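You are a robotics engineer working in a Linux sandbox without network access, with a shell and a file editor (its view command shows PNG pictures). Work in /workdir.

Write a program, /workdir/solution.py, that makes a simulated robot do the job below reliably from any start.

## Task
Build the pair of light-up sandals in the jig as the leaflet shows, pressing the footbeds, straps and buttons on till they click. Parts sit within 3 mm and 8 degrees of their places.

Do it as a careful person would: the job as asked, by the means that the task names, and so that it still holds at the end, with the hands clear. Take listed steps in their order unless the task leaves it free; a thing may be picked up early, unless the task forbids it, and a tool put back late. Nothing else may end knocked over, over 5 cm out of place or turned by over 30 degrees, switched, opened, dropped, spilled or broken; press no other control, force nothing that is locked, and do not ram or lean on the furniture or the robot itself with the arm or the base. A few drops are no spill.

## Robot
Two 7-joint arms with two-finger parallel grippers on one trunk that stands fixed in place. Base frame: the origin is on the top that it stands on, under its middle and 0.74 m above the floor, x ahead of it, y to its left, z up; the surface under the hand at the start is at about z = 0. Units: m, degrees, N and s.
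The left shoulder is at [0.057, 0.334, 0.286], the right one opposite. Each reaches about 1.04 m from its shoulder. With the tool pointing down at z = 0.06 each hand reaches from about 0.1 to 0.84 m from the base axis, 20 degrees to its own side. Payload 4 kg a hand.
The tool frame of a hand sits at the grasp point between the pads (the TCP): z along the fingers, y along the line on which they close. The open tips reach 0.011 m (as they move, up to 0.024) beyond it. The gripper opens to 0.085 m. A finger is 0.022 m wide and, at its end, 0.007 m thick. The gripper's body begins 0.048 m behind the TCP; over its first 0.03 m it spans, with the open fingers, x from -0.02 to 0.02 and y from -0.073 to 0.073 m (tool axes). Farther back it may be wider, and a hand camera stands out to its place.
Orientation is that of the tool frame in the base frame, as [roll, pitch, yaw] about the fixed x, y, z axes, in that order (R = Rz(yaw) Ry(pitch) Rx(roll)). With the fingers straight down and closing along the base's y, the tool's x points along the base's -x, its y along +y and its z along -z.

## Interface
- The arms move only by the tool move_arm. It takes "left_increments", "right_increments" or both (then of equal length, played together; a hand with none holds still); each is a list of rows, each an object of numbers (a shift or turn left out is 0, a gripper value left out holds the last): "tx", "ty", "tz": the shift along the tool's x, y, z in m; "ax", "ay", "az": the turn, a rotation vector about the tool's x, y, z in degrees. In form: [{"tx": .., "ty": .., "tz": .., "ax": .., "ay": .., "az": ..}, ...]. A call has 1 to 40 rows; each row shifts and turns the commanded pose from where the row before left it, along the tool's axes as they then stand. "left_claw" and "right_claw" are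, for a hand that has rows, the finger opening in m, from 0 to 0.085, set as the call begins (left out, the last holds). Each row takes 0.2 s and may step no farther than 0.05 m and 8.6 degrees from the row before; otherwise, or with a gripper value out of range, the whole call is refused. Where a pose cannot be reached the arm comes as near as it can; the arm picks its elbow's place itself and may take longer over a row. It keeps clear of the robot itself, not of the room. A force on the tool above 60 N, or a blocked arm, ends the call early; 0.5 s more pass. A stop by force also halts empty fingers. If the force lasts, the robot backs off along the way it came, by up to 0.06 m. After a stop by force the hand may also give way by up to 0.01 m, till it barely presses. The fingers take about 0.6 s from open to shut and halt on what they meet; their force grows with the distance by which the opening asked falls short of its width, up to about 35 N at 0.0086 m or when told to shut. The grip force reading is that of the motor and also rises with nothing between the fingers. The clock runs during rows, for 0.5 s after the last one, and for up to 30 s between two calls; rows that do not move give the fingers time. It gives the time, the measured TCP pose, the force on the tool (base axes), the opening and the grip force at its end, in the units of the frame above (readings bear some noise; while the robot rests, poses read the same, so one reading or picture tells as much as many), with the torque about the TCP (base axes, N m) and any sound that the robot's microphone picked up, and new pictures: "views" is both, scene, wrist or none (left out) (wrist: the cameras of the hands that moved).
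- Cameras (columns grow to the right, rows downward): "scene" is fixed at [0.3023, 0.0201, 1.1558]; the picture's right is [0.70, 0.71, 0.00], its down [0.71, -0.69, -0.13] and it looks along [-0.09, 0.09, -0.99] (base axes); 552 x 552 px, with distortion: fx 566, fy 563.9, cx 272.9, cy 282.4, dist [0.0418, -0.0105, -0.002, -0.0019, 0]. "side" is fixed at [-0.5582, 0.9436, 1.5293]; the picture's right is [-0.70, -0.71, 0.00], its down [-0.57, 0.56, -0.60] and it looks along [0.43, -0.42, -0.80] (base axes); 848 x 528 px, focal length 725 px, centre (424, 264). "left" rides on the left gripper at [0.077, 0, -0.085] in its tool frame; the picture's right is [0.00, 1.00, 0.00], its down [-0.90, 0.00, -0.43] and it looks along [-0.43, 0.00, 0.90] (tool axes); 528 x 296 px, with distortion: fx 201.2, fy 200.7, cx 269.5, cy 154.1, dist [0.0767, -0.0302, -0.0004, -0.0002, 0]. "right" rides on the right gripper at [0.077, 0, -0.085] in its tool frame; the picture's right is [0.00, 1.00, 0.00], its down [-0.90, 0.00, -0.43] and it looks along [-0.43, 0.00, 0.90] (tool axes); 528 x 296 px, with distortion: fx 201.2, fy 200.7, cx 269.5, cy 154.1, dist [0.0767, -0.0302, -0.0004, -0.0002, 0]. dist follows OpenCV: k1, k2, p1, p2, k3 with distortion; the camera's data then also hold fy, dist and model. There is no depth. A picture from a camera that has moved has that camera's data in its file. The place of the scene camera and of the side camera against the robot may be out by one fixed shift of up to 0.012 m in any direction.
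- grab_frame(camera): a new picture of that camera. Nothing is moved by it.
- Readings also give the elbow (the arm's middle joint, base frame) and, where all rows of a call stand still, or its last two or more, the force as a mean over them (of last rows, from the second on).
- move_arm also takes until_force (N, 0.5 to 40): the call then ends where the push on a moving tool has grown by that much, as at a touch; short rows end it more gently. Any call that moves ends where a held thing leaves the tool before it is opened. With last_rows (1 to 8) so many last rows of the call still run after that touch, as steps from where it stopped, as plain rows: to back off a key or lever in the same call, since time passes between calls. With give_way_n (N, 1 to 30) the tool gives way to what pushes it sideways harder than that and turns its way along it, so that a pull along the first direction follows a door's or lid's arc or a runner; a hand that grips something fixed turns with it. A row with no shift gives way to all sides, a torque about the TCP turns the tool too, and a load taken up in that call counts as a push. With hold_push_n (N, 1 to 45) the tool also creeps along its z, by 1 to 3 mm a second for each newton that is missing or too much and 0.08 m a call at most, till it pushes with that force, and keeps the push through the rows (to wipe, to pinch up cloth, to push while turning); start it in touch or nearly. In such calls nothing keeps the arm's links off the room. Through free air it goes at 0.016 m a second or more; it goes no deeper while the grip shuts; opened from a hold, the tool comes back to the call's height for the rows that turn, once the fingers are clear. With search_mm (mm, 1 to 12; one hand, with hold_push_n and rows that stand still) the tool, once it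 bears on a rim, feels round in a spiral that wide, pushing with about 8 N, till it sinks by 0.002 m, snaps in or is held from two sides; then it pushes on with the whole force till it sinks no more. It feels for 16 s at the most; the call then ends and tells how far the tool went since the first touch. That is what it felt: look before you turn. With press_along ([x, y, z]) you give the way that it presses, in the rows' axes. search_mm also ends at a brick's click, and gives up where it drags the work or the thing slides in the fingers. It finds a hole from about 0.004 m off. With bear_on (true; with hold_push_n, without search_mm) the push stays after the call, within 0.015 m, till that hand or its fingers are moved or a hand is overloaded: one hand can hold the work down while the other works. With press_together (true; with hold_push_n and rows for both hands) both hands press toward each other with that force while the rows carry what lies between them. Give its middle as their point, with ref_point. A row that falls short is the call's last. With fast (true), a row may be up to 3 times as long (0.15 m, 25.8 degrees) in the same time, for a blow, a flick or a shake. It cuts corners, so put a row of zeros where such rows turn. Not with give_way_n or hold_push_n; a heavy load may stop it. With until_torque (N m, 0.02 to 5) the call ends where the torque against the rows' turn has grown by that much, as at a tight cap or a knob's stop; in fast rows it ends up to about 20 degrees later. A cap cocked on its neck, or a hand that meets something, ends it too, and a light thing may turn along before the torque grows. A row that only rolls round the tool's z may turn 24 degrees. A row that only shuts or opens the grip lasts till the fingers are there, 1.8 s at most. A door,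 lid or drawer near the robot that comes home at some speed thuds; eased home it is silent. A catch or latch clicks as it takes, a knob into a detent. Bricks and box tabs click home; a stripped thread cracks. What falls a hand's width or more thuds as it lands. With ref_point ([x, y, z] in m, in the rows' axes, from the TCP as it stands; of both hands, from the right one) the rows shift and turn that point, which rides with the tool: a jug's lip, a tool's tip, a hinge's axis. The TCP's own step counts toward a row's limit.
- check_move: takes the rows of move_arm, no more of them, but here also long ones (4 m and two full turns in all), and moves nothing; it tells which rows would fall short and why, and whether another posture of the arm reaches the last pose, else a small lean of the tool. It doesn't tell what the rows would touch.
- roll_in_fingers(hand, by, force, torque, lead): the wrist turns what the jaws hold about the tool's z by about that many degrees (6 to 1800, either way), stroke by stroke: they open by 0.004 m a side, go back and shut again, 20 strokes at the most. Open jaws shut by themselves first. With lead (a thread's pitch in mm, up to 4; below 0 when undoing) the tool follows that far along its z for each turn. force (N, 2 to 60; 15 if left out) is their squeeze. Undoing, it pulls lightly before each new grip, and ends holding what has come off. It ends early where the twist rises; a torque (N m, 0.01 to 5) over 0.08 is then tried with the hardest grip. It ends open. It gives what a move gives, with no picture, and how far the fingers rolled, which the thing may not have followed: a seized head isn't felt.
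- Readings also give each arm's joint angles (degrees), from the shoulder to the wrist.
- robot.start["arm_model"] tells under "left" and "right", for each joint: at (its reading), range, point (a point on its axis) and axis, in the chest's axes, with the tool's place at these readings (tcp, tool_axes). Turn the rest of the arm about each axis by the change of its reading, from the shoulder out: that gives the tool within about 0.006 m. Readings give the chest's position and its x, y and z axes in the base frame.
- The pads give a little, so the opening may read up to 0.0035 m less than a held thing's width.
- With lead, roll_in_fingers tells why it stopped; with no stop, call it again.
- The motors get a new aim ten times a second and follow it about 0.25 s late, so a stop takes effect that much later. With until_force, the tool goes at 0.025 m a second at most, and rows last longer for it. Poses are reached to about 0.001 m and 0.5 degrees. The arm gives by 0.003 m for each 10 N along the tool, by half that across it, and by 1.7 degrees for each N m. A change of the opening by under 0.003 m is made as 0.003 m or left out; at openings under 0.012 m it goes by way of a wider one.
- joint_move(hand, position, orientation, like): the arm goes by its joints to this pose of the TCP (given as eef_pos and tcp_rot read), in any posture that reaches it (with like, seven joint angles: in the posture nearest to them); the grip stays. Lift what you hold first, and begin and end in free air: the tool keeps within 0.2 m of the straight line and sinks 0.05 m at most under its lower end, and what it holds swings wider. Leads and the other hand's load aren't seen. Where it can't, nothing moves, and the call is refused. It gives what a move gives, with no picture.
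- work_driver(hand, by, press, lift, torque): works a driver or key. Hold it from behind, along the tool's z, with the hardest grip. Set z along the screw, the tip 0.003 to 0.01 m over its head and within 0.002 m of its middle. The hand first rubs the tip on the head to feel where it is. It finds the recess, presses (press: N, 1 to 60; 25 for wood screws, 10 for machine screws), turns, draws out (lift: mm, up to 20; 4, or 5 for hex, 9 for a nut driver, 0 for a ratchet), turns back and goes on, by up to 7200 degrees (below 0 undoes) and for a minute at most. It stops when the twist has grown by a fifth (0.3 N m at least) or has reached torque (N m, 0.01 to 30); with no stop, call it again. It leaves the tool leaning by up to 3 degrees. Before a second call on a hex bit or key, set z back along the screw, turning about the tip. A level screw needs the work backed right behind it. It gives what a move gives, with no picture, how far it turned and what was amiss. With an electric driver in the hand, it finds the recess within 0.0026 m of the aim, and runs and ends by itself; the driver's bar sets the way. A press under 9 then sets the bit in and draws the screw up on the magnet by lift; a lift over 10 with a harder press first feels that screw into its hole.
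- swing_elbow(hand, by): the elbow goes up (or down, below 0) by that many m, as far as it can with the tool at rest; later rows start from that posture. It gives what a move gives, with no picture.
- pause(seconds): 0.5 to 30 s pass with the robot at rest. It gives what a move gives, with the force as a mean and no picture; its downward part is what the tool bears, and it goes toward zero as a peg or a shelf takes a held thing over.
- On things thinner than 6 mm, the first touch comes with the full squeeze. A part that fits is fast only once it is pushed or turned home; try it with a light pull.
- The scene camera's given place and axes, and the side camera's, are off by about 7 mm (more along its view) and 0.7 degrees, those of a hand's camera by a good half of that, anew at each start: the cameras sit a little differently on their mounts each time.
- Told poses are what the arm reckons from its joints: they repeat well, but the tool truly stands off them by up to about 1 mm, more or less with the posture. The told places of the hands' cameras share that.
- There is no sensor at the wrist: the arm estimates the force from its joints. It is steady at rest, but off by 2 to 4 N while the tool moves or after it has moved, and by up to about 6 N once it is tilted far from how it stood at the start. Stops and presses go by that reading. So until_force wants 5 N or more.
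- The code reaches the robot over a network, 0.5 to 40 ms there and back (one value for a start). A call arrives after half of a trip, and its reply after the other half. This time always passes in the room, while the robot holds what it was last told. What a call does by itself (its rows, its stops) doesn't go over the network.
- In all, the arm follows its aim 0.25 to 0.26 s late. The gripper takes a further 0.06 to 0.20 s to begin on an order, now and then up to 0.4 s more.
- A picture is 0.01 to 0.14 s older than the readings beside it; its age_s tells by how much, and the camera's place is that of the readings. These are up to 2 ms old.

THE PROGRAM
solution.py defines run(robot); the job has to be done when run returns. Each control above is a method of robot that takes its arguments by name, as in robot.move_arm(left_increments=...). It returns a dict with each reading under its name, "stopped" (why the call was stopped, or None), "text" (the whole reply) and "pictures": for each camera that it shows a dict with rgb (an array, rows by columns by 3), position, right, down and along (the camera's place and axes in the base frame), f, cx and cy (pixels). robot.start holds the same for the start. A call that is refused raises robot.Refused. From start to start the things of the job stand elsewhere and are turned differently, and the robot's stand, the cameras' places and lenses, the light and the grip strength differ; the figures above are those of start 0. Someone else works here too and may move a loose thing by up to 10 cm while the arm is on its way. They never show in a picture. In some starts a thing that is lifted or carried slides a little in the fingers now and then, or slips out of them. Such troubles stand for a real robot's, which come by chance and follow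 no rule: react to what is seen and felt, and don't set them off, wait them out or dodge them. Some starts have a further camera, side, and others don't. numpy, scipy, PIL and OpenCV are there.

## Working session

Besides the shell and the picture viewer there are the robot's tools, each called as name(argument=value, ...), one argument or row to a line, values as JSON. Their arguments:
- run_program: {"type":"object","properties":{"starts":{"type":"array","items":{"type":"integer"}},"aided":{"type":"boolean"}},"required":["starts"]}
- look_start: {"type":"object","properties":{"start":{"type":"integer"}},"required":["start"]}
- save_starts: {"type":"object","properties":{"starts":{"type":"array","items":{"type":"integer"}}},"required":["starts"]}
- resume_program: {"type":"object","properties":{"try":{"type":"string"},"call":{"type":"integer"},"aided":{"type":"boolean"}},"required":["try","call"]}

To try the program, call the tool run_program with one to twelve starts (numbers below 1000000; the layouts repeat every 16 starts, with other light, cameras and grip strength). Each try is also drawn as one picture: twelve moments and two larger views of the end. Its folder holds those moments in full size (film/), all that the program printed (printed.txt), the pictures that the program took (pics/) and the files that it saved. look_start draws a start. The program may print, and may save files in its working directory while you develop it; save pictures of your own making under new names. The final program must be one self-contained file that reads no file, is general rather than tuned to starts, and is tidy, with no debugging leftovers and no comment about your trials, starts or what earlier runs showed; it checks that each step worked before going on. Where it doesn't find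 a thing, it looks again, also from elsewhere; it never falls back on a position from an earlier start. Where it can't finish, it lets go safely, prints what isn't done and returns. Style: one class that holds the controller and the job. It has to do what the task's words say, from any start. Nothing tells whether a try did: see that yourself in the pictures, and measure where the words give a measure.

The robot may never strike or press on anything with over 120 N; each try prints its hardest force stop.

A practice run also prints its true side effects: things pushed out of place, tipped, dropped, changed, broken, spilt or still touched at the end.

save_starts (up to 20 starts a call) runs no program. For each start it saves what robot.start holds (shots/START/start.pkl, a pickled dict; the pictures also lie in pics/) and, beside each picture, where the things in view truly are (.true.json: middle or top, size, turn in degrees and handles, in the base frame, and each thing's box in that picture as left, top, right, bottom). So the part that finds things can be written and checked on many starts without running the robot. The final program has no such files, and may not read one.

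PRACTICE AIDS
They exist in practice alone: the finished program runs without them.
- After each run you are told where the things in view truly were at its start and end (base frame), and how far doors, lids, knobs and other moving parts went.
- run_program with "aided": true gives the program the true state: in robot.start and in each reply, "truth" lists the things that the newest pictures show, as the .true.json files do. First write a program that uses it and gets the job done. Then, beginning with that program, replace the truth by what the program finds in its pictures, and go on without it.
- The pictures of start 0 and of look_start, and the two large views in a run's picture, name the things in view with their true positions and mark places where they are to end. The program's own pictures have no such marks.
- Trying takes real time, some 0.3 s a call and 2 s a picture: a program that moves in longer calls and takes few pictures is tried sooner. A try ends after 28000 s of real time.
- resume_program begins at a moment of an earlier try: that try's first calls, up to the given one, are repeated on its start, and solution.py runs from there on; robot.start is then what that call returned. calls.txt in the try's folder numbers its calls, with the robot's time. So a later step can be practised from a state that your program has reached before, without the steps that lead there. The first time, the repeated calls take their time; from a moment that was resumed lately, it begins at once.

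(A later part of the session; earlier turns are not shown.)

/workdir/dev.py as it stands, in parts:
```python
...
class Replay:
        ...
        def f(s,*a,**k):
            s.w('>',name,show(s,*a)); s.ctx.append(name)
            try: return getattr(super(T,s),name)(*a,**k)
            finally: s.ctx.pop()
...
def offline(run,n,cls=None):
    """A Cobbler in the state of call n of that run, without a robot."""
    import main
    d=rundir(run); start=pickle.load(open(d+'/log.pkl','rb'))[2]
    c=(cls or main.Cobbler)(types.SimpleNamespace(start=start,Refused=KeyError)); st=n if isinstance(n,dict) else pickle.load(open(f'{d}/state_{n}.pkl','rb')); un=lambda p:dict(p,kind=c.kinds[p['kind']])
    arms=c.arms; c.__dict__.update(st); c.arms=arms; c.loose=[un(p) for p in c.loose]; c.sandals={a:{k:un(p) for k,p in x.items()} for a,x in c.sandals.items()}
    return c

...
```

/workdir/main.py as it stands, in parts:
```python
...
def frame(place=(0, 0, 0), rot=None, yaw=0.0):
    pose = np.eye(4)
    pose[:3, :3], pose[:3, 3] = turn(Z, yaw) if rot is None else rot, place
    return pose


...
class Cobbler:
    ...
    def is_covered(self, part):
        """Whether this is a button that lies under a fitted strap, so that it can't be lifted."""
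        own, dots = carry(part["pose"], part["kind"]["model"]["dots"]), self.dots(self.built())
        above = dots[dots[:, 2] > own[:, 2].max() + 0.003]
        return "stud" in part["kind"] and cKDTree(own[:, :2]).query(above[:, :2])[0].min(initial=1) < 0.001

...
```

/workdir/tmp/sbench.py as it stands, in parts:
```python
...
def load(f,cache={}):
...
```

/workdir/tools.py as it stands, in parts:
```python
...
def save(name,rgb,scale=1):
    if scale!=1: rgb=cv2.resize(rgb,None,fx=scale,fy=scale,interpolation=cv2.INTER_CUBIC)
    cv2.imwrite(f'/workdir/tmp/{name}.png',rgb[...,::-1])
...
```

run_program(
  starts=[210,211,212,213,214,215,216,217,218,219,220,221],
)

```text
start 210: the program ran to its end; ended at 1271 s after 797 calls; force stops 0; side effects: none; picture: runs/040_start210/film.png
truly, at the start (base frame, m): left outsole middle [0.221, 0.24, 0.009], turned -84.0 degrees; light module middle [0.016, 0.403, 0.004], turned -157.0 degrees; arch shank middle [0.263, 0.512, 0.004], turned -122.0 degrees; ball cushion middle [0.062, 0.566, 0.004], turned 129.0 degrees; right outsole middle [0.158, -0.094, 0.009], turned -116.0 degrees; light module middle [-0.004, -0.133, 0.004], turned -159.0 degrees; arch shank middle [0.189, -0.346, 0.004], turned -57.0 degrees; ball cushion middle [-0.006, -0.215, 0.004], turned 157.0 degrees; left footbed middle [0.208, -0.242, 0.005], turned -94.0 degrees; toe strap middle [0.396, 0.301, 0.025], turned 108.0 degrees; flower button middle [0.362, 0.193, 0.005], turned -51.0 degrees; instep strap middle [0.248, 0.582, 0.03], turned 123.0 degrees; round button middle [0.261, 0.454, 0.005], turned -20.0 degrees; heel strap middle [0.366, 0.507, 0.023], turned -32.0 degrees; right footbed middle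 [0.216, 0.389, 0.005], turned -98.0 degrees; toe strap middle [0.35, -0.255, 0.025], turned -6.0 degrees
truly, at the end (base frame, m): left outsole middle [0.277, 0.123, 0.019], turned -90.0 degrees; light module middle [0.221, 0.124, 0.019], turned 90.0 degrees; arch shank middle [0.266, 0.123, 0.019], turned 89.0 degrees; ball cushion middle [0.318, 0.124, 0.019], turned 115.0 degrees; right outsole middle [0.277, 0.017, 0.019], turned -90.0 degrees; light module middle [0.221, 0.017, 0.019], turned -89.0 degrees; arch shank middle [0.266, 0.017, 0.019], turned -90.0 degrees; ball cushion middle [0.318, 0.018, 0.019], turned -171.0 degrees; left footbed middle [0.277, 0.123, 0.029], turned -90.0 degrees; toe strap middle [0.316, 0.123, 0.044], turned 90.0 degrees; flower button middle [0.316, 0.123, 0.069], turned -90.0 degrees; instep strap middle [0.274, 0.123, 0.049], turned 90.0 degrees; round button middle [0.274, 0.123, 0.08], turned 175.0 degrees; heel strap middle [0.211, 0.124, 0.042], turned -89.0 degrees; right footbed middle [0.277, 0.017, 0.029], turned -89.0 degrees; toe strap middle [0.316, 0.017, 0.044], turned 90.0 degrees
[1271 s] both sandals are built

start 211: the program ran to its end; ended at 1462 s after 883 calls; force stops 0; side effects: none; picture: runs/040_start211/film.png
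truly, at the start (base frame, m): left outsole middle [0.22, 0.098, 0.009], turned -91.0 degrees; light module middle [0.343, 0.029, 0.004], turned -167.0 degrees; arch shank middle [0.079, 0.256, 0.004], turned -124.0 degrees; ball cushion middle [0.457, 0.208, 0.004], turned -83.0 degrees; right outsole middle [0.274, -0.233, 0.009], turned -87.0 degrees; light module middle [-0.029, -0.453, 0.004], turned -149.0 degrees; arch shank middle [0.215, -0.541, 0.004], turned -110.0 degrees; ball cushion middle [0.084, -0.454, 0.004], turned -155.0 degrees; left footbed middle [0.25, -0.356, 0.005], turned -65.0 degrees; toe strap middle [0.152, 0.465, 0.025], turned -31.0 degrees; flower button middle [0.428, 0.327, 0.005], turned -178.0 degrees; instep strap middle [-0.055, 0.159, 0.03], turned 126.0 degrees; round button middle [0.235, 0.3, 0.005], turned -81.0 degrees; heel strap middle [-0.067, 0.339, 0.023], turned -169.0 degrees; right footbed middle [0.26, 0.23, 0.005], turned -102.0 degrees; toe strap middle [0.155, -0.622, 0.025], turned 86.0 degrees
truly, at the end (base frame, m): left outsole middle [0.226, -0.027, 0.019], turned -90.0 degrees; ball cushion middle [0.267, -0.027, 0.019], turned -84.0 degrees; right outsole middle [0.225, -0.133, 0.019], turned -90.0 degrees; light module middle [0.169, -0.134, 0.019], turned 91.0 degrees; arch shank middle [0.215, -0.133, 0.019], turned 90.0 degrees; left footbed middle [0.226, -0.027, 0.029], turned -90.0 degrees; toe strap middle [0.265, -0.027, 0.044], turned -90.0 degrees; flower button middle [0.265, -0.027, 0.069], turned 150.0 degrees; instep strap middle [0.223, -0.027, 0.049], turned 90.0 degrees; round button middle [0.223, -0.027, 0.08], turned -109.0 degrees; heel strap middle [0.16, -0.027, 0.042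], turned -92.0 degrees; right footbed middle [0.225, -0.133, 0.029], turned -90.0 degrees; toe strap middle [0.264, -0.133, 0.044], turned 90.0 degrees; flower button middle [0.264, -0.133, 0.069], turned -148.0 degrees; instep strap middle [0.222, -0.133, 0.049], turned -89.0 degrees; round button middle [0.222, -0.133, 0.08], turned 4.0 degrees
[430 s] light module for the right sandal: it isn't where it was
[1462 s] both sandals are built

start 212: the program ran to its end; ended at 1242 s after 788 calls; force stops 0; side effects: none; picture: runs/040_start212/film.png
truly, at the start (base frame, m): left outsole middle [0.277, 0.146, 0.009], turned -105.0 degrees; light module middle [0.233, 0.487, 0.004], turned -132.0 degrees; arch shank middle [0.166, 0.462, 0.004], turned -95.0 degrees; ball cushion middle [0.412, 0.001, 0.004], turned -57.0 degrees; right outsole middle [0.241, -0.221, 0.009], turned -95.0 degrees; light module middle [0.123, -0.419, 0.004], turned 166.0 degrees; arch shank middle [0.221, -0.426, 0.004], turned -102.0 degrees; ball cushion middle [0.345, -0.54, 0.004], turned 91.0 degrees; left footbed middle [0.296, -0.331, 0.005], turned -93.0 degrees; toe strap middle [0.24, 0.349, 0.025], turned -49.0 degrees; flower button middle [0.475, 0.289, 0.005], turned 29.0 degrees; instep strap middle [0.079, 0.248, 0.03], turned 173.0 degrees; round button middle [0.418, 0.263, 0.005], turned -20.0 degrees; heel strap middle [0.346, 0.454, 0.023], turned 127.0 degrees; right footbed middle [0.251, 0.258, 0.005], turned -90.0 degrees; toe strap middle [0.44, -0.464, 0.025], turned -35.0 degrees
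truly, at the end (base frame, m): left outsole middle [0.276, 0.023, 0.019], turned -90.0 degrees; light module middle [0.22, 0.023, 0.019], turned 91.0 degrees; arch shank middle [0.265, 0.023, 0.019], turned 90.0 degrees; ball cushion middle [0.316, 0.023, 0.019], turned -57.0 degrees; right outsole middle [0.276, -0.083, 0.019], turned -90.0 degrees; arch shank middle [0.264, -0.083, 0.019], turned -88.0 degrees; ball cushion middle [0.317, -0.082, 0.019], turned -179.0 degrees; left footbed middle [0.276, 0.023, 0.029], turned -90.0 degrees; toe strap middle [0.315, 0.023, 0.044], turned -90.0 degrees; flower button middle [0.315, 0.023, 0.069], turned 30.0 degrees; instep strap middle [0.273, 0.023, 0.049], turned 89.0 degrees; round button middle [0.273, 0.023, 0.08], turned -21.0 degrees; heel strap middle [0.21, 0.023, 0.042], turned -90.0 degrees; right footbed middle [0.276, -0.083, 0.029], turned -90.0 degrees; toe strap middle [0.315, -0.083, 0.044], turned 90.0 degrees; flower button middle [0.315, -0.083, 0.069], turned -30.0 degrees
[1242 s] both sandals are built

start 213: the program ran to its end; ended at 1437 s after 900 calls; force stops 0; side effects: none; picture: runs/040_start213/film.png
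truly, at the start (base frame, m): left outsole middle [0.274, 0.087, 0.009], turned -91.0 degrees; light module middle [0.163, 0.368, 0.004], turned -150.0 degrees; arch shank middle [0.284, 0.366, 0.004], turned -107.0 degrees; ball cushion middle [0.346, 0.323, 0.004], turned -56.0 degrees; right outsole middle [0.274, -0.257, 0.009], turned -86.0 degrees; light module middle [0.323, -0.54, 0.004], turned 86.0 degrees; arch shank middle [0.176, -0.544, 0.004], turned -102.0 degrees; ball cushion middle [0.468, -0.373, 0.004], turned 174.0 degrees; left footbed middle [0.294, -0.36, 0.005], turned -91.0 degrees; toe strap middle [0.401, 0.055, 0.025], turned 68.0 degrees; flower button middle [0.293, 0.287, 0.005], turned -30.0 degrees; instep strap middle [0.082, 0.057, 0.03], turned 36.0 degrees; round button middle [0.115, -0.003, 0.005], turned -167.0 degrees; heel strap middle [0.153, 0.244, 0.023], turned 52.0 degrees; right footbed middle [0.29, 0.19, 0.005], turned -83.0 degrees; toe strap middle [0.217, -0.438, 0.025], turned -159.0 degrees
truly, at the end (base frame, m): left outsole middle [0.275, -0.027, 0.019], turned -90.0 degrees; light module middle [0.22, -0.027, 0.019], turned -90.0 degrees; arch shank middle [0.265, -0.027, 0.019], turned 91.0 degrees; ball cushion middle [0.317, -0.027, 0.019], turned -115.0 degrees; right outsole middle [0.276, -0.133, 0.019], turned -89.0 degrees; light module middle [0.22, -0.133, 0.019], turned 92.0 degrees; arch shank middle [0.265, -0.133, 0.019], turned 90.0 degrees; ball cushion middle [0.317, -0.132, 0.019], turned -155.0 degrees; left footbed middle [0.275, -0.027, 0.029], turned -90.0 degrees; toe strap middle [0.314, -0.027, 0.044], turned 90.0 degrees; flower button middle [0.314, -0.027, 0.069], turned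 -30.0 degrees; instep strap middle [0.272, -0.027, 0.049], turned 90.0 degrees; round button middle [0.272, -0.027, 0.08], turned 148.0 degrees; heel strap middle [0.21, -0.027, 0.042], turned -90.0 degrees; right footbed middle [0.276, -0.133, 0.029], turned -89.0 degrees; toe strap middle [0.315, -0.132, 0.044], turned -90.0 degrees
[160 s] left outsole for the left sandal: it has slid in the fingers
[971 s] instep strap for the left sandal: it has slid in the fingers
[1437 s] both sandals are built

start 214: the program ran to its end; ended at 1323 s after 827 calls; force stops 0; side effects: none; picture: runs/040_start214/film.png
truly, at the start (base frame, m): left outsole middle [0.169, 0.041, 0.009], turned -79.0 degrees; light module middle [0.365, 0.261, 0.004], turned -112.0 degrees; arch shank middle [0.274, 0.322, 0.004], turned -88.0 degrees; ball cushion middle [0.306, 0.241, 0.004], turned -173.0 degrees; right outsole middle [0.212, -0.318, 0.009], turned -86.0 degrees; light module middle [0.283, -0.663, 0.004], turned 122.0 degrees; arch shank middle [0.126, -0.544, 0.004], turned -53.0 degrees; ball cushion middle [-0.014, -0.459, 0.004], turned 115.0 degrees; left footbed middle [0.237, -0.436, 0.005], turned -86.0 degrees; toe strap middle [0.35, 0.051, 0.025], turned 133.0 degrees; flower button middle [0.123, 0.141, 0.005], turned -104.0 degrees; instep strap middle [0.395, 0.149, 0.03], turned -62.0 degrees; round button middle [0.055, 0.17, 0.005], turned -141.0 degrees; heel strap middle [0.204, 0.257, 0.023], turned 6.0 degrees; right footbed middle [0.24, 0.153, 0.005], turned -87.0 degrees; toe strap middle [0.101, -0.424, 0.025], turned -24.0 degrees
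truly, at the end (base frame, m): left outsole middle [0.276, -0.077, 0.019], turned -90.0 degrees; light module middle [0.22, -0.077, 0.019], turned -89.0 degrees; arch shank middle [0.265, -0.077, 0.019], turned -90.0 degrees; ball cushion middle [0.317, -0.077, 0.019], turned 158.0 degrees; right outsole middle [0.277, -0.183, 0.019], turned -89.0 degrees; light module middle [0.221, -0.183, 0.019], turned -89.0 degrees; arch shank middle [0.267, -0.183, 0.019], turned -89.0 degrees; ball cushion middle [0.318, -0.182, 0.019], turned -64.0 degrees; left footbed middle [0.276, -0.077, 0.029], turned -90.0 degrees; toe strap middle [0.315, -0.076, 0.044], turned 90.0 degrees; flower button middle [0.315, -0.076, 0.069], turned -91.0 degrees; instep strap middle [0.273, -0.077, 0.049], turned -90.0 degrees; round button middle [0.273, -0.077, 0.08], turned -167.0 degrees; heel strap middle [0.21, -0.077, 0.042], turned -90.0 degrees; right footbed middle [0.277, -0.183, 0.029], turned -89.0 degrees; toe strap middle [0.316, -0.183, 0.044], turned -90.0 degrees
[1161 s] round button for the left sandal: it isn't where it was
[1323 s] both sandals are built

start 215: the program ran to its end; ended at 1409 s after 880 calls; force stops 0; side effects: none; picture: runs/040_start215/film.png
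truly, at the start (base frame, m): left outsole middle [0.258, 0.072, 0.009], turned -88.0 degrees; light module middle [0.189, 0.299, 0.004], turned -42.0 degrees; arch shank middle [0.26, 0.372, 0.004], turned -124.0 degrees; ball cushion middle [0.314, 0.294, 0.004], turned 6.0 degrees; right outsole middle [0.218, -0.277, 0.009], turned -89.0 degrees; light module middle [0.389, -0.518, 0.004], turned -107.0 degrees; arch shank middle [0.14, -0.515, 0.004], turned -111.0 degrees; ball cushion middle [0.299, -0.509, 0.004], turned -12.0 degrees; left footbed middle [0.256, -0.382, 0.005], turned -89.0 degrees; toe strap middle [0.178, 0.44, 0.025], turned -42.0 degrees; flower button middle [-0.018, 0.24, 0.005], turned -30.0 degrees; instep strap middle [0.446, 0.177, 0.03], turned -116.0 degrees; round button middle [0.283, 0.428, 0.005], turned 72.0 degrees; heel strap middle [-0.043, 0.095, 0.023], turned 180.0 degrees; right footbed middle [0.25, 0.198, 0.005], turned -99.0 degrees; toe strap middle [0.312, -0.588, 0.025], turned -166.0 degrees
truly, at the end (base frame, m): left outsole middle [0.227, -0.027, 0.019], turned -90.0 degrees; arch shank middle [0.216, -0.027, 0.019], turned -90.0 degrees; ball cushion middle [0.267, -0.026, 0.019], turned 6.0 degrees; right outsole middle [0.226, -0.133, 0.019], turned -89.0 degrees; light module middle [0.17, -0.134, 0.019], turned 92.0 degrees; ball cushion middle [0.267, -0.132, 0.019], turned 79.0 degrees; left footbed middle [0.227, -0.027, 0.029], turned -90.0 degrees; toe strap middle [0.266, -0.027, 0.044], turned -89.0 degrees; flower button middle [0.266, -0.027, 0.069], turned -90.0 degrees; instep strap middle [0.224, -0.027, 0.049], turned -90.0 degrees; round button middle [0.224, -0.027, 0.08],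 turned 12.0 degrees; heel strap middle [0.161, -0.027, 0.042], turned -90.0 degrees; right footbed middle [0.226, -0.133, 0.029], turned -89.0 degrees; toe strap middle [0.265, -0.133, 0.044], turned -89.0 degrees; flower button middle [0.265, -0.133, 0.069], turned 150.0 degrees; instep strap middle [0.223, -0.133, 0.049], turned 91.0 degrees
[1410 s] both sandals are built

start 216: the program ran to its end; ended at 1138 s after 739 calls; force stops 0; side effects: none; picture: runs/040_start216/film.png
truly, at the start (base frame, m): left outsole middle [0.237, 0.232, 0.009], turned -96.0 degrees; light module middle [0.377, 0.322, 0.004], turned 105.0 degrees; arch shank middle [0.319, 0.493, 0.004], turned -131.0 degrees; ball cushion middle [0.387, 0.543, 0.004], turned -122.0 degrees; right outsole middle [0.281, -0.094, 0.009], turned -86.0 degrees; light module middle [0.187, -0.3, 0.004], turned 132.0 degrees; arch shank middle [0.274, -0.35, 0.004], turned -102.0 degrees; ball cushion middle [0.339, -0.331, 0.004], turned -140.0 degrees; left footbed middle [0.294, -0.209, 0.005], turned -72.0 degrees; toe strap middle [0.146, 0.556, 0.025], turned -17.0 degrees; flower button middle [0.33, 0.446, 0.005], turned -77.0 degrees; instep strap middle [0.266, 0.603, 0.03], turned 112.0 degrees; round button middle [0.467, 0.44, 0.005], turned -59.0 degrees; heel strap middle [0.094, 0.465, 0.023], turned -106.0 degrees; right footbed middle [0.256, 0.336, 0.005], turned -96.0 degrees; toe strap middle [0.196, -0.461, 0.025], turned -45.0 degrees
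truly, at the end (base frame, m): left outsole middle [0.276, 0.123, 0.019], turned -90.0 degrees; light module middle [0.22, 0.124, 0.019], turned 90.0 degrees; arch shank middle [0.266, 0.123, 0.019], turned 89.0 degrees; ball cushion middle [0.318, 0.123, 0.019], turned 176.0 degrees; right outsole middle [0.277, 0.017, 0.019], turned -90.0 degrees; light module middle [0.221, 0.016, 0.019], turned 91.0 degrees; arch shank middle [0.266, 0.016, 0.019], turned -90.0 degrees; ball cushion middle [0.318, 0.018, 0.019], turned -79.0 degrees; left footbed middle [0.276, 0.123, 0.029], turned -90.0 degrees; toe strap middle [0.315, 0.123, 0.044], turned -90.0 degrees; flower button middle [0.315, 0.123, 0.069], turned -150.0 degrees; instep strap middle [0.273, 0.123, 0.049], turned 90.0 degrees; round button middle [0.273, 0.123, 0.08], turned -118.0 degrees; heel strap middle [0.21, 0.123, 0.042], turned -91.0 degrees; right footbed middle [0.277, 0.017, 0.029], turned -89.0 degrees; toe strap middle [0.316, 0.017, 0.044], turned 90.0 degrees
[172 s] left outsole for the left sandal: it isn't where it was
[1138 s] both sandals are built

start 217: the program ran to its end; ended at 1674 s after 999 calls; force stops 0; side effects: none; picture: runs/040_start217/film.png
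truly, at the start (base frame, m): left outsole middle [0.209, -0.016, 0.009], turned -100.0 degrees; light module middle [0.04, -0.102, 0.004], turned 63.0 degrees; arch shank middle [0.239, 0.262, 0.004], turned -64.0 degrees; ball cushion middle [0.372, 0.367, 0.004], turned 139.0 degrees; right outsole middle [0.271, -0.362, 0.009], turned -106.0 degrees; light module middle [0.183, -0.689, 0.004], turned 68.0 degrees; arch shank middle [0.119, -0.621, 0.004], turned -48.0 degrees; ball cushion middle [0.174, -0.583, 0.004], turned -178.0 degrees; left footbed middle [0.22, -0.497, 0.005], turned -77.0 degrees; toe strap middle [0.429, 0.091, 0.025], turned 85.0 degrees; flower button middle [0.024, 0.104, 0.005], turned -36.0 degrees; instep strap middle [0.011, 0.241, 0.03], turned 75.0 degrees; round button middle [0.381, -0.01, 0.005], turned 64.0 degrees; heel strap middle [0.189, 0.353, 0.023], turned -1.0 degrees; right footbed middle [0.209, 0.119, 0.005], turned -71.0 degrees; toe strap middle [0.382, -0.621, 0.025], turned 17.0 degrees
truly, at the end (base frame, m): left outsole middle [0.226, -0.127, 0.019], turned -90.0 degrees; arch shank middle [0.216, -0.127, 0.019], turned -89.0 degrees; ball cushion middle [0.267, -0.126, 0.019], turned 78.0 degrees; right outsole middle [0.227, -0.233, 0.019], turned -90.0 degrees; arch shank middle [0.216, -0.234, 0.019], turned 90.0 degrees; left footbed middle [0.226, -0.127, 0.029], turned -90.0 degrees; toe strap middle [0.265, -0.127, 0.044], turned 90.0 degrees; flower button middle [0.265, -0.127, 0.069], turned -89.0 degrees; instep strap middle [0.223, -0.127, 0.049], turned -90.0 degrees; round button middle [0.223, -0.127, 0.08], turned 33.0 degrees; heel strap middle [0.161, -0.127, 0.042], turned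 -90.0 degrees; right footbed middle [0.227, -0.233, 0.029], turned -90.0 degrees; toe strap middle [0.266, -0.233, 0.044], turned 91.0 degrees; flower button middle [0.266, -0.233, 0.069], turned -149.0 degrees; instep strap middle [0.224, -0.233, 0.049], turned 90.0 degrees; round button middle [0.224, -0.233, 0.08], turned 43.0 degrees
[327 s] light module for the left sandal: it isn't where it was
[351 s] light module for the left sandal: it isn't where it was
[1674 s] both sandals are built

start 218: the program ran to its end; ended at 1224 s after 790 calls; force stops 0; side effects: none; picture: runs/040_start218/film.png
truly, at the start (base frame, m): left outsole middle [0.191, 0.047, 0.009], turned -83.0 degrees; light module middle [0.111, 0.26, 0.004], turned -69.0 degrees; arch shank middle [0.336, 0.246, 0.004], turned -125.0 degrees; ball cushion middle [0.423, 0.355, 0.004], turned -4.0 degrees; right outsole middle [0.23, -0.29, 0.009], turned -81.0 degrees; light module middle [0.124, -0.491, 0.004], turned -15.0 degrees; arch shank middle [0.215, -0.531, 0.004], turned -109.0 degrees; ball cushion middle [0.11, -0.564, 0.004], turned 177.0 degrees; left footbed middle [0.242, -0.409, 0.005], turned -110.0 degrees; toe strap middle [0.406, 0.088, 0.025], turned 125.0 degrees; flower button middle [0.35, 0.423, 0.005], turned 107.0 degrees; instep strap middle [0.319, 0.169, 0.03], turned 33.0 degrees; round button middle [0.43, -0.117, 0.005], turned -4.0 degrees; heel strap middle [0.456, 0.26, 0.023], turned 175.0 degrees; right footbed middle [0.187, 0.172, 0.005], turned -90.0 degrees; toe strap middle [0.276, -0.665, 0.025], turned 25.0 degrees
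truly, at the end (base frame, m): left outsole middle [0.275, -0.077, 0.019], turned -91.0 degrees; light module middle [0.219, -0.077, 0.019], turned 90.0 degrees; arch shank middle [0.265, -0.077, 0.019], turned -91.0 degrees; ball cushion middle [0.317, -0.078, 0.019], turned -65.0 degrees; right outsole middle [0.276, -0.183, 0.019], turned -90.0 degrees; light module middle [0.221, -0.183, 0.019], turned 90.0 degrees; arch shank middle [0.266, -0.183, 0.019], turned -90.0 degrees; ball cushion middle [0.318, -0.182, 0.019], turned -154.0 degrees; left footbed middle [0.275, -0.077, 0.029], turned -91.0 degrees; toe strap middle [0.314, -0.077, 0.044], turned 89.0 degrees; flower button middle [0.314, -0.077, 0.069], turned 29.0 degrees; instep strap middle [0.272, -0.077, 0.049], turned 89.0 degrees; round button middle [0.272, -0.077, 0.08], turned -34.0 degrees; heel strap middle [0.21, -0.077, 0.042], turned -90.0 degrees; right footbed middle [0.276, -0.183, 0.029], turned -90.0 degrees; toe strap middle [0.315, -0.183, 0.044], turned 91.0 degrees
[232 s] light module for the left sandal: it isn't where it was
[569 s] ball cushion for the right sandal: it slipped out of the fingers
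[1224 s] both sandals are built

start 219: the program ran to its end; ended at 1357 s after 862 calls; force stops 0; side effects: none; picture: runs/040_start219/film.png
truly, at the start (base frame, m): left outsole middle [0.304, 0.146, 0.009], turned -85.0 degrees; light module middle [0.399, 0.273, 0.004], turned 141.0 degrees; arch shank middle [0.309, 0.451, 0.004], turned -114.0 degrees; ball cushion middle [0.486, 0.164, 0.004], turned 34.0 degrees; right outsole middle [0.295, -0.229, 0.009], turned -90.0 degrees; light module middle [0.39, -0.347, 0.004], turned -37.0 degrees; arch shank middle [0.268, -0.507, 0.004], turned -102.0 degrees; ball cushion middle [0.327, -0.535, 0.004], turned 69.0 degrees; left footbed middle [0.251, -0.318, 0.005], turned -90.0 degrees; toe strap middle [0.164, 0.42, 0.025], turned 40.0 degrees; flower button middle [0.084, 0.518, 0.005], turned -28.0 degrees; instep strap middle [0.17, 0.335, 0.03], turned 171.0 degrees; round button middle [0.431, 0.397, 0.005], turned 79.0 degrees; heel strap middle [0.529, 0.452, 0.023], turned -108.0 degrees; right footbed middle [0.231, 0.26, 0.005], turned -90.0 degrees; toe strap middle [0.382, -0.423, 0.025], turned -66.0 degrees
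truly, at the end (base frame, m): left outsole middle [0.277, 0.023, 0.019], turned -90.0 degrees; light module middle [0.221, 0.023, 0.019], turned 89.0 degrees; arch shank middle [0.266, 0.023, 0.019], turned 89.0 degrees; ball cushion middle [0.318, 0.023, 0.019], turned -41.0 degrees; right outsole middle [0.277, -0.083, 0.019], turned -90.0 degrees; light module middle [0.221, -0.083, 0.019], turned 90.0 degrees; ball cushion middle [0.317, -0.083, 0.019], turned 159.0 degrees; left footbed middle [0.277, 0.023, 0.029], turned -90.0 degrees; toe strap middle [0.316, 0.023, 0.044], turned 90.0 degrees; flower button middle [0.316, 0.023, 0.069], turned -150.0 degrees; instep strap middle [0.274, 0.023, 0.049], turned 89.0 degrees; round button middle [0.274, 0.023, 0.08], turned 19.0 degrees; heel strap middle [0.211, 0.024, 0.042], turned -91.0 degrees; right footbed middle [0.277, -0.083, 0.029], turned -90.0 degrees; toe strap middle [0.316, -0.083, 0.044], turned -90.0 degrees; flower button middle [0.316, -0.083, 0.069], turned 90.0 degrees
[958 s] heel strap for the right sandal: it isn't where it was
[984 s] heel strap for the right sandal: it isn't where it was
[1357 s] both sandals are built

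start 220: the program ran to its end; ended at 1315 s after 816 calls; force stops 0; side effects: none; picture: runs/040_start220/film.png
truly, at the start (base frame, m): left outsole middle [0.302, 0.261, 0.009], turned -93.0 degrees; light module middle [0.545, 0.43, 0.004], turned 11.0 degrees; arch shank middle [0.125, 0.422, 0.004], turned -79.0 degrees; ball cushion middle [0.368, 0.535, 0.004], turned 65.0 degrees; right outsole middle [0.346, -0.089, 0.009], turned -108.0 degrees; light module middle [0.369, -0.487, 0.004], turned 166.0 degrees; arch shank middle [0.268, -0.392, 0.004], turned -52.0 degrees; ball cushion middle [0.442, -0.3, 0.004], turned 6.0 degrees; left footbed middle [0.339, -0.223, 0.005], turned -96.0 degrees; toe strap middle [0.043, 0.434, 0.025], turned -147.0 degrees; flower button middle [0.456, 0.326, 0.005], turned -84.0 degrees; instep strap middle [0.171, 0.357, 0.03], turned -106.0 degrees; round button middle [0.507, 0.335, 0.005], turned -93.0 degrees; heel strap middle [0.232, 0.585, 0.023], turned -148.0 degrees; right footbed middle [0.308, 0.39, 0.005], turned -54.0 degrees; toe strap middle [0.325, -0.327, 0.025], turned 76.0 degrees
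truly, at the end (base frame, m): left outsole middle [0.277, 0.123, 0.019], turned -90.0 degrees; light module middle [0.221, 0.123, 0.019], turned -90.0 degrees; arch shank middle [0.266, 0.123, 0.019], turned 90.0 degrees; ball cushion middle [0.318, 0.123, 0.019], turned 3.0 degrees; right outsole middle [0.276, 0.017, 0.019], turned -90.0 degrees; arch shank middle [0.266, 0.017, 0.019], turned -89.0 degrees; ball cushion middle [0.317, 0.018, 0.019], turned 67.0 degrees; left footbed middle [0.277, 0.123, 0.029], turned -90.0 degrees; toe strap middle [0.316, 0.123, 0.044], turned 90.0 degrees; flower button middle [0.316, 0.123, 0.069], turned 150.0 degrees; instep strap middle [0.274, 0.123, 0.049], turned -90.0 degrees; round button middle [0.274, 0.123, 0.08], turned -124.0 degrees; heel strap middle [0.211, 0.123, 0.042], turned -91.0 degrees; right footbed middle [0.276, 0.017, 0.029], turned -90.0 degrees; toe strap middle [0.315, 0.017, 0.044], turned 90.0 degrees; flower button middle [0.315, 0.017, 0.069], turned 150.0 degrees
[1315 s] both sandals are built

start 221: the program ran to its end; ended at 1352 s after 824 calls; force stops 0; side effects: none; picture: runs/040_start221/film.png
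truly, at the start (base frame, m): left outsole middle [0.297, 0.143, 0.009], turned -105.0 degrees; light module middle [0.197, 0.41, 0.004], turned 103.0 degrees; arch shank middle [0.34, 0.45, 0.004], turned -67.0 degrees; ball cushion middle [0.433, 0.26, 0.004], turned 11.0 degrees; right outsole middle [0.23, -0.216, 0.009], turned -91.0 degrees; light module middle [0.1, -0.248, 0.004], turned 171.0 degrees; arch shank middle [0.142, -0.444, 0.004], turned -48.0 degrees; ball cushion middle [0.409, -0.21, 0.004], turned -11.0 degrees; left footbed middle [0.262, -0.339, 0.005], turned -98.0 degrees; toe strap middle [0.075, 0.119, 0.025], turned 30.0 degrees; flower button middle [0.451, 0.108, 0.005], turned -105.0 degrees; instep strap middle [0.252, 0.52, 0.03], turned -77.0 degrees; round button middle [0.028, 0.229, 0.005], turned -51.0 degrees; heel strap middle [0.51, 0.295, 0.023], turned -83.0 degrees; right footbed middle [0.289, 0.308, 0.005], turned -63.0 degrees; toe strap middle [0.462, -0.333, 0.025], turned -26.0 degrees
truly, at the end (base frame, m): left outsole middle [0.277, 0.023, 0.019], turned -90.0 degrees; light module middle [0.221, 0.024, 0.019], turned 90.0 degrees; arch shank middle [0.267, 0.023, 0.019], turned -90.0 degrees; ball cushion middle [0.318, 0.023, 0.019], turned -21.0 degrees; right outsole middle [0.277, -0.083, 0.019], turned -90.0 degrees; light module middle [0.221, -0.084, 0.019], turned 90.0 degrees; arch shank middle [0.266, -0.083, 0.019], turned -90.0 degrees; ball cushion middle [0.319, -0.083, 0.019], turned -9.0 degrees; left footbed middle [0.277, 0.023, 0.029], turned -90.0 degrees; toe strap middle [0.316, 0.023, 0.044], turned -90.0 degrees; flower button middle [0.316, 0.023, 0.069], turned -90.0 degrees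; instep strap middle [0.274, 0.023, 0.049], turned -90.0 degrees; round button middle [0.274, 0.023, 0.08], turned -112.0 degrees; heel strap middle [0.211, 0.024, 0.042], turned -91.0 degrees; right footbed middle [0.277, -0.083, 0.029], turned -90.0 degrees; toe strap middle [0.316, -0.083, 0.044], turned 90.0 degrees
[974 s] heel strap for the right sandal: it isn't where it was
[1107 s] round button for the right sandal: no hand can get at it
[1122 s] round button for the right sandal: no hand can get at it
[1136 s] round button for the right sandal: no hand can get at it
[1152 s] round button for the right sandal: no hand can get at it
[1161 s] round button for the right sandal: no hand can get at it
[1197 s] round button for the right sandal: no hand can get at it
[1352 s] both sandals are built
```

View /workdir/runs/040_start221/film.png

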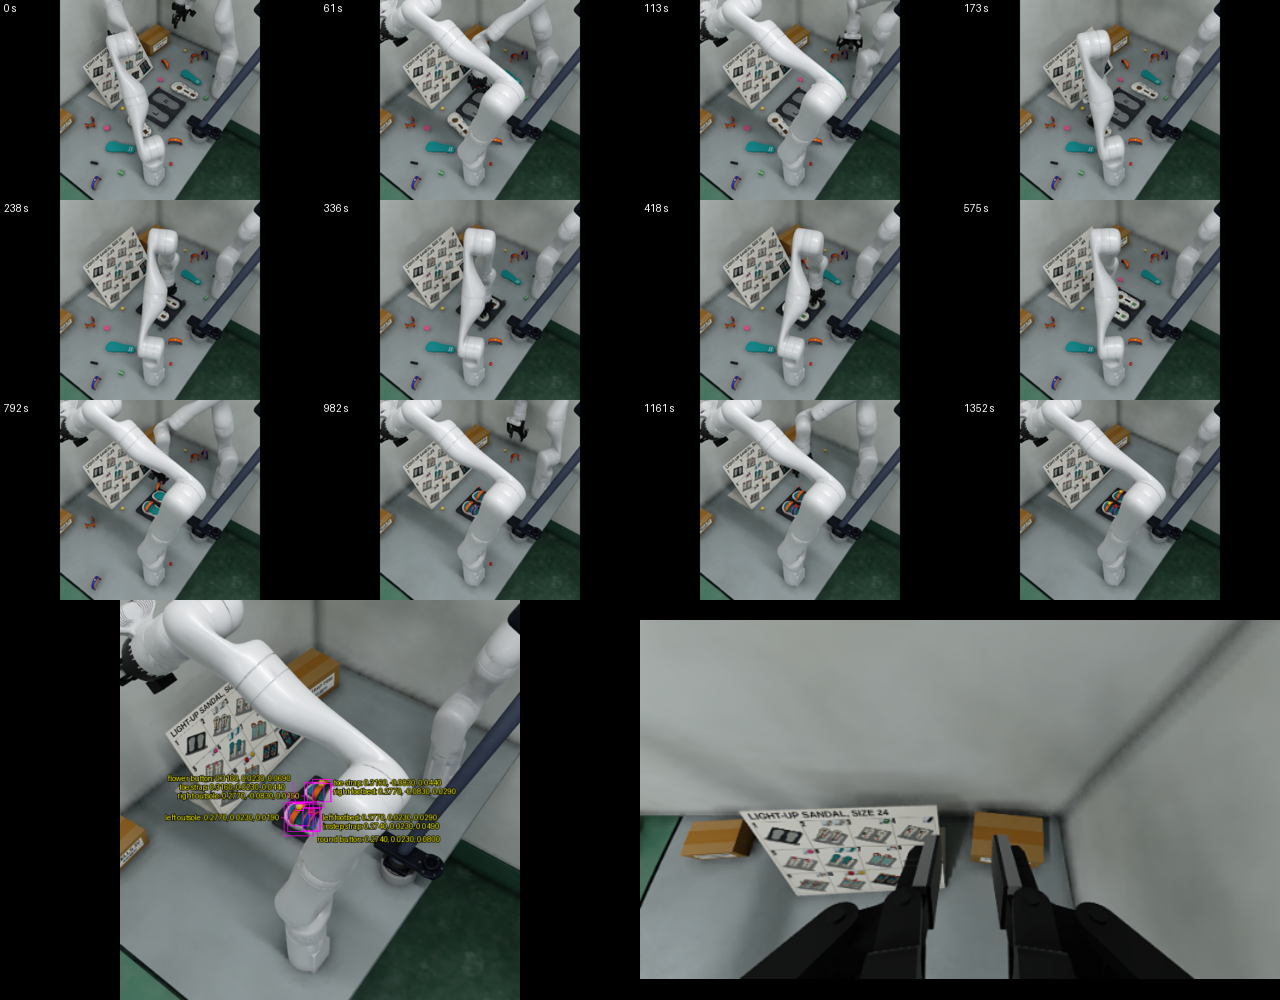

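```bash
cd /workdir; awk '$2>1080 && $2<1290' runs/040_start221/calls.txt | cut -c1-220 | head -90; head -3 runs/040_start221/calls.txt | cut -c1-200
```

```text
673 1082.7 s move_arm
674 1082.8 s grab_frame
675 1083.6 s move_arm
676 1085.3 s move_arm
677 1086.8 s move_arm
678 1088.2 s move_arm
679 1089.3 s move_arm
680 1091.7 s move_arm
681 1091.7 s grab_frame
682 1094.5 s joint_move
683 1094.5 s grab_frame
684 1095.6 s move_arm
685 1097.7 s move_arm
686 1097.7 s grab_frame
687 1098.8 s move_arm
688 1099.5 s move_arm
689 1100.2 s move_arm
690 1101.0 s move_arm
691 1101.7 s move_arm
692 1102.5 s move_arm
693 1103.2 s move_arm
694 1104.5 s move_arm
695 1106.3 s move_arm
696 1107.4 s move_arm
697 1108.6 s move_arm
698 1110.4 s move_arm
699 1121.6 s joint_move
700 1121.7 s grab_frame
701 1123.2 s move_arm
702 1136.1 s joint_move
703 1136.2 s grab_frame
704 1137.7 s move_arm
705 1152.3 s joint_move
706 1152.3 s grab_frame
707 1153.9 s move_arm
708 1160.7 s joint_move
709 1160.7 s grab_frame
710 1162.2 s move_arm
711 1172.7 s joint_move
712 1172.7 s grab_frame
713 1180.5 s joint_move
714 1182.5 s move_arm
715 1185.4 s move_arm
716 1188.3 s move_arm
717 1189.0 s move_arm
718 1189.8 s move_arm
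719 1190.5 s move_arm
720 1191.3 s move_arm
721 1192.0 s move_arm
722 1192.8 s move_arm
723 1194.7 s move_arm
724 1197.0 s move_arm
725 1198.2 s move_arm
726 1200.0 s move_arm
727 1201.7 s joint_move
728 1201.8 s grab_frame
729 1207.4 s joint_move
730 1207.5 s grab_frame
731 1208.8 s joint_move
732 1220.0 s joint_move
733 1220.0 s grab_frame
734 1224.2 s joint_move
735 1226.9 s joint_move
736 1227.0 s grab_frame
737 1230.0 s joint_move
738 1231.6 s joint_move
739 1231.6 s grab_frame
740 1240.8 s joint_move
741 1242.5 s move_arm
742 1242.5 s grab_frame
743 1247.1 s move_arm
744 1247.1 s grab_frame
745 1247.9 s move_arm
746 1249.6 s move_arm
747 1251.4 s move_arm
748 1252.7 s move_arm
749 1253.9 s move_arm
750 1256.2 s move_arm
751 1256.2 s grab_frame
752 1258.0 s joint_move
753 1258.1 s grab_frame
754 1259.1 s move_arm
755 1261.2 s move_arm
756 1261.2 s grab_frame
757 1262.3 s move_arm
758 1263.0 s move_arm
759 1263.8 s move_arm
760 1264.5 s move_arm
761 1265.3 s move_arm
762 1266.0 s move_arm
1 11.6 s joint_move
2 14.7 s joint_move
3 14.8 s grab_frame
```

```bash
cd /workdir && ls runs/040_start221/pics | grep png | tail -42 | tr '\n' ' '; cat tmp/zoom.py; ls runs/040_start221; 
```

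```text
628_left.png 660_right.png 662_right.png 667_right.png 670_right.png 672_right.png 679_right.png 681_right.png 684_right.png 704_right.png 706_right.png 715_right.png 723_right.png 725_right.png 732_right.png 734_right.png 738_right.png 752_right.png 755_right.png 758_right.png 762_right.png 765_right.png 781_right.png 783_right.png 786_right.png 790_right.png 793_right.png 796_right.png 798_right.png 805_right.png 807_right.png 810_right.png 824_right.png 826_right.png 834_right.png 836_right.png 839_right.png 853_right.png 855_right.png 862_right.png 864_right.png 867_right.png """zoom.py RUN x,y,z first count half zoom: crops of an unaided run's pictures around a room point"""
import sys,glob,json,numpy as np,cv2
from PIL import Image
run=sys.argv[1]; P=np.array([float(x) for x in sys.argv[2].split(',')]); lo=int(sys.argv[3]); cnt=int(sys.argv[4]); half=int(sys.argv[5]); zoom=int(sys.argv[6]); tiles=[]
for f in sorted(glob.glob(f'runs/{run}/pics/*.json'),key=lambda f:int(f.split('/')[-1].split('_')[0])):
    n=int(f.split('/')[-1].split('_')[0])
    if n<lo: continue
    j=json.load(open(f)); d=P-j['position']; x,y,z=(d@j[k] for k in('right','down','along'))
    if z<0.02: continue
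    u,v=j['f']*x/z+j['cx'],j['f']*y/z+j['cy']
    if 0<u<528 and 0<v<296 and np.linalg.norm(d)<0.3:
        im=np.array(Image.open(f[:-5]+'.png').convert('RGB'))
        im=cv2.getRectSubPix(im,(2*half,2*half),(float(u),float(v))); im=cv2.resize(im,None,fx=zoom,fy=zoom,interpolation=cv2.INTER_CUBIC)
        cv2.putText(im,str(n),(5,20),0,0.7,(255,255,0),2); tiles.append(im)
        if len(tiles)==cnt: break
w=max(1,1300//tiles[0].shape[1])
while len(tiles)%w: tiles.append(0*tiles[0])
Image.fromarray(np.vstack([np.hstack(tiles[i:i+w]) for i in range(0,len(tiles),w)])).save('tmp/a.png')
calls.txt
film
film.png
pics
printed.txt
solution.py
```

```bash
cd /workdir && python3 - <<'EOF'
import numpy as np,cv2,json
from PIL import Image
T=[]
for n in (723,725,732,734,738,752,755,758,762,765,781,783):
    pass
import glob
fs=sorted(glob.glob('runs/040_start221/pics/*.png'),key=lambda f:int(f.split('/')[-1].split('_')[0]))
calls=[l.split() for l in open('runs/040_start221/calls.txt')]
g=[int(c[0]) for c in calls if c[3]=='grab_frame']
fs=[f for f in fs if not f.split('/')[-1].startswith('000')]
print(len(g),len(fs))
m=dict(zip(g,fs))
for n in (700,703,706,709,712,728):
    im=np.array(Image.open(m[n]).convert('RGB')); cv2.putText(im,f'{n} {m[n][-13:]}',(5,20),0,0.6,(255,255,0),2); T.append(im); print(n,json.load(open(m[n][:-4]+'.json'))['position'])
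Image.fromarray(np.vstack([np.hstack(T[i:i+2]) for i in range(0,6,2)])).save('tmp/a.png')
EOF
```

```text
142 142
700 [0.3652, -0.2251, 0.2799]
703 [0.3003, -0.1119, 0.28]
706 [0.3279, -0.1851, 0.2811]
709 [0.4105, -0.1198, 0.2802]
712 [0.2702, -0.1275, 0.2795]
728 [0.3358, -0.0439, 0.2806]
```

View /workdir/tmp/a.png

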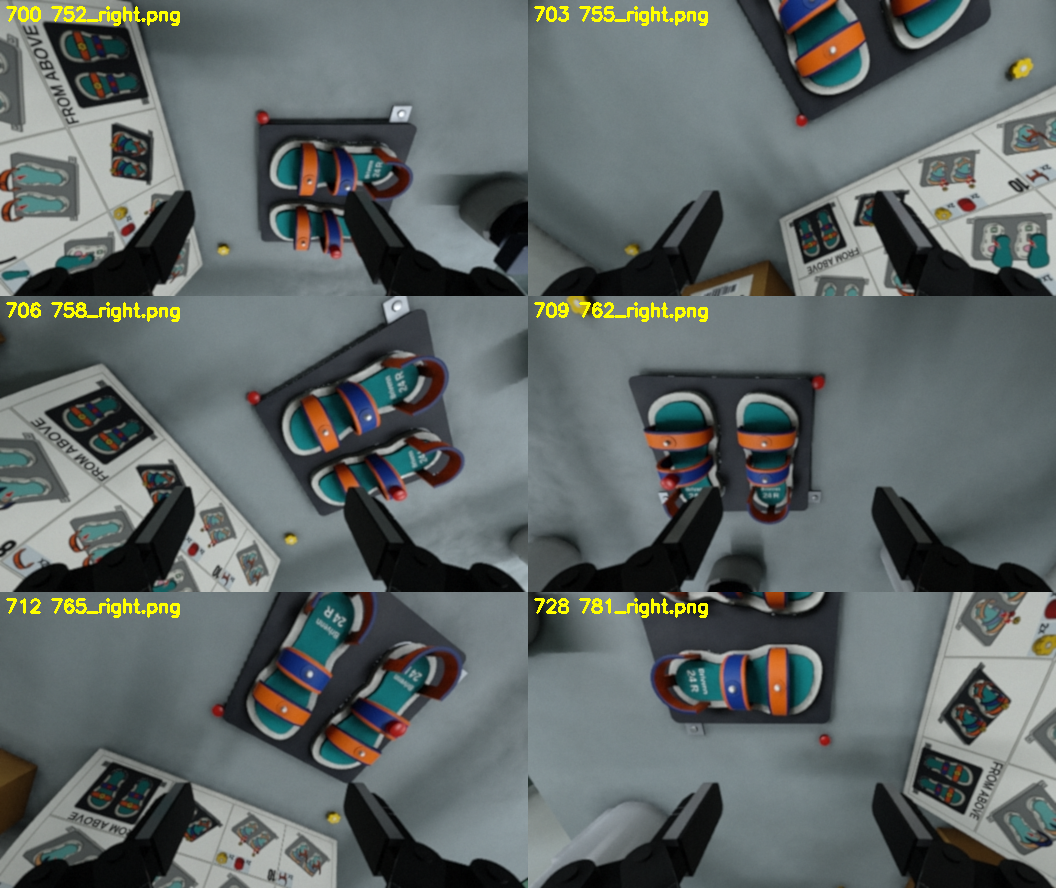

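```bash
cd /workdir && cat > tmp/t_cov.py <<'EOF'
import dev,main,numpy as np,glob
from main import *
d=sorted(glob.glob('runs/039_start198/state_*'),key=lambda f:int(f.split('_')[-1][:-4]))[-2]
c=dev.offline('39_198',int(d.split('_')[-1][:-4]))
k=c.kinds['round button']
for p in ([0.114,0.109,0],[0.118,0.05,0],[0.12,0.112,0],[0.0533,0.0,0.0345],[0.0533,0.018,0.0345],[0.0533,-0.04,0.0345]):
    print(p,c.is_covered(dict(kind=k,pose=c.jig@frame(p))))
EOF
./py tmp/t_cov.py; for r in runs/03[0-6]_start*; do grep -H -E "FAIL|drops" $r/printed.txt | cut -c1-230; done | sed 's#runs/##; s#/printed.txt##' | tail -70; cat wrap_drop.py wrap_far.py
```

```text
[0.114, 0.109, 0] True
[0.118, 0.05, 0] True
[0.12, 0.112, 0] False
[0.0533, 0.0, 0.0345] True
[0.0533, 0.018, 0.0345] False
[0.0533, -0.04, 0.0345] False
034_start140:drops 16 failed 0 of 20
034_start141:drops 11 failed 0 of 20
034_start142:FAIL 518 r arch over 685s #589 it slipped out of the finger; #630 no hand can get at it; #634 it isn't where it was 8
034_start142:drops 14 failed 1 of 20
034_start143:drops 13 failed 0 of 20
034_start145:drops 11 failed 0 of 20
034_start147:FAIL 1275 r flower over 413s #1312 no hand can get at it; #1330 no hand can get at it; #1348 no hand can get at it 8
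034_start147:drops 13 failed 1 of 20
034_start150:drops 13 failed 0 of 20
034_start153:drops 14 failed 0 of 20
036_start172:drops 8 failed 0 of 20
036_start173:drops 5 failed 0 of 20
036_start174:FAIL 391 r arch None 642s #418 the fingers didn't get hold ; #444 it slipped out of the finger; #468 the fingers didn't get hold  8
036_start174:FAIL 892 r footbed far 418s #937 it slipped out of the finger; #949 no hand can get at it; #963 it slipped out of the finger 8
036_start174:FAIL 1195 r toe None 989s #1203 it isn't where it was; #1258 it slipped out of the finger 2
036_start174:drops 8 failed 3 of 12
036_start175:drops 9 failed 0 of 20
036_start179:drops 8 failed 0 of 20
036_start182:FAIL 90 r outsole far 2867s #179 no hand can get at it; #211 no hand can get at it; #413 no hand can get at it 8
036_start182:FAIL 739 r light None 535s #778 its seat isn't where it shou; #800 it has slid in the fingers; #824 its seat isn't where it shou 8
036_start182:FAIL 974 l arch far 401s #1008 no hand can get at it; #1012 it isn't where it was; #1017 the fingers didn't get hold  8
036_start182:drops 2 failed 3 of 5
import sys; sys.path.insert(0,'/workdir')
from main import *
import dev,harness
def run(robot):
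    dev.go(harness.dropper(dev.traced(Cobbler))(dev.Recorder(robot)))
import sys; sys.path.insert(0,'/workdir')
from main import *
import dev,harness
def run(robot):
    dev.go(harness.dropper(dev.traced(Cobbler),chance=0.45,far=0.8)(dev.Recorder(robot)))
```

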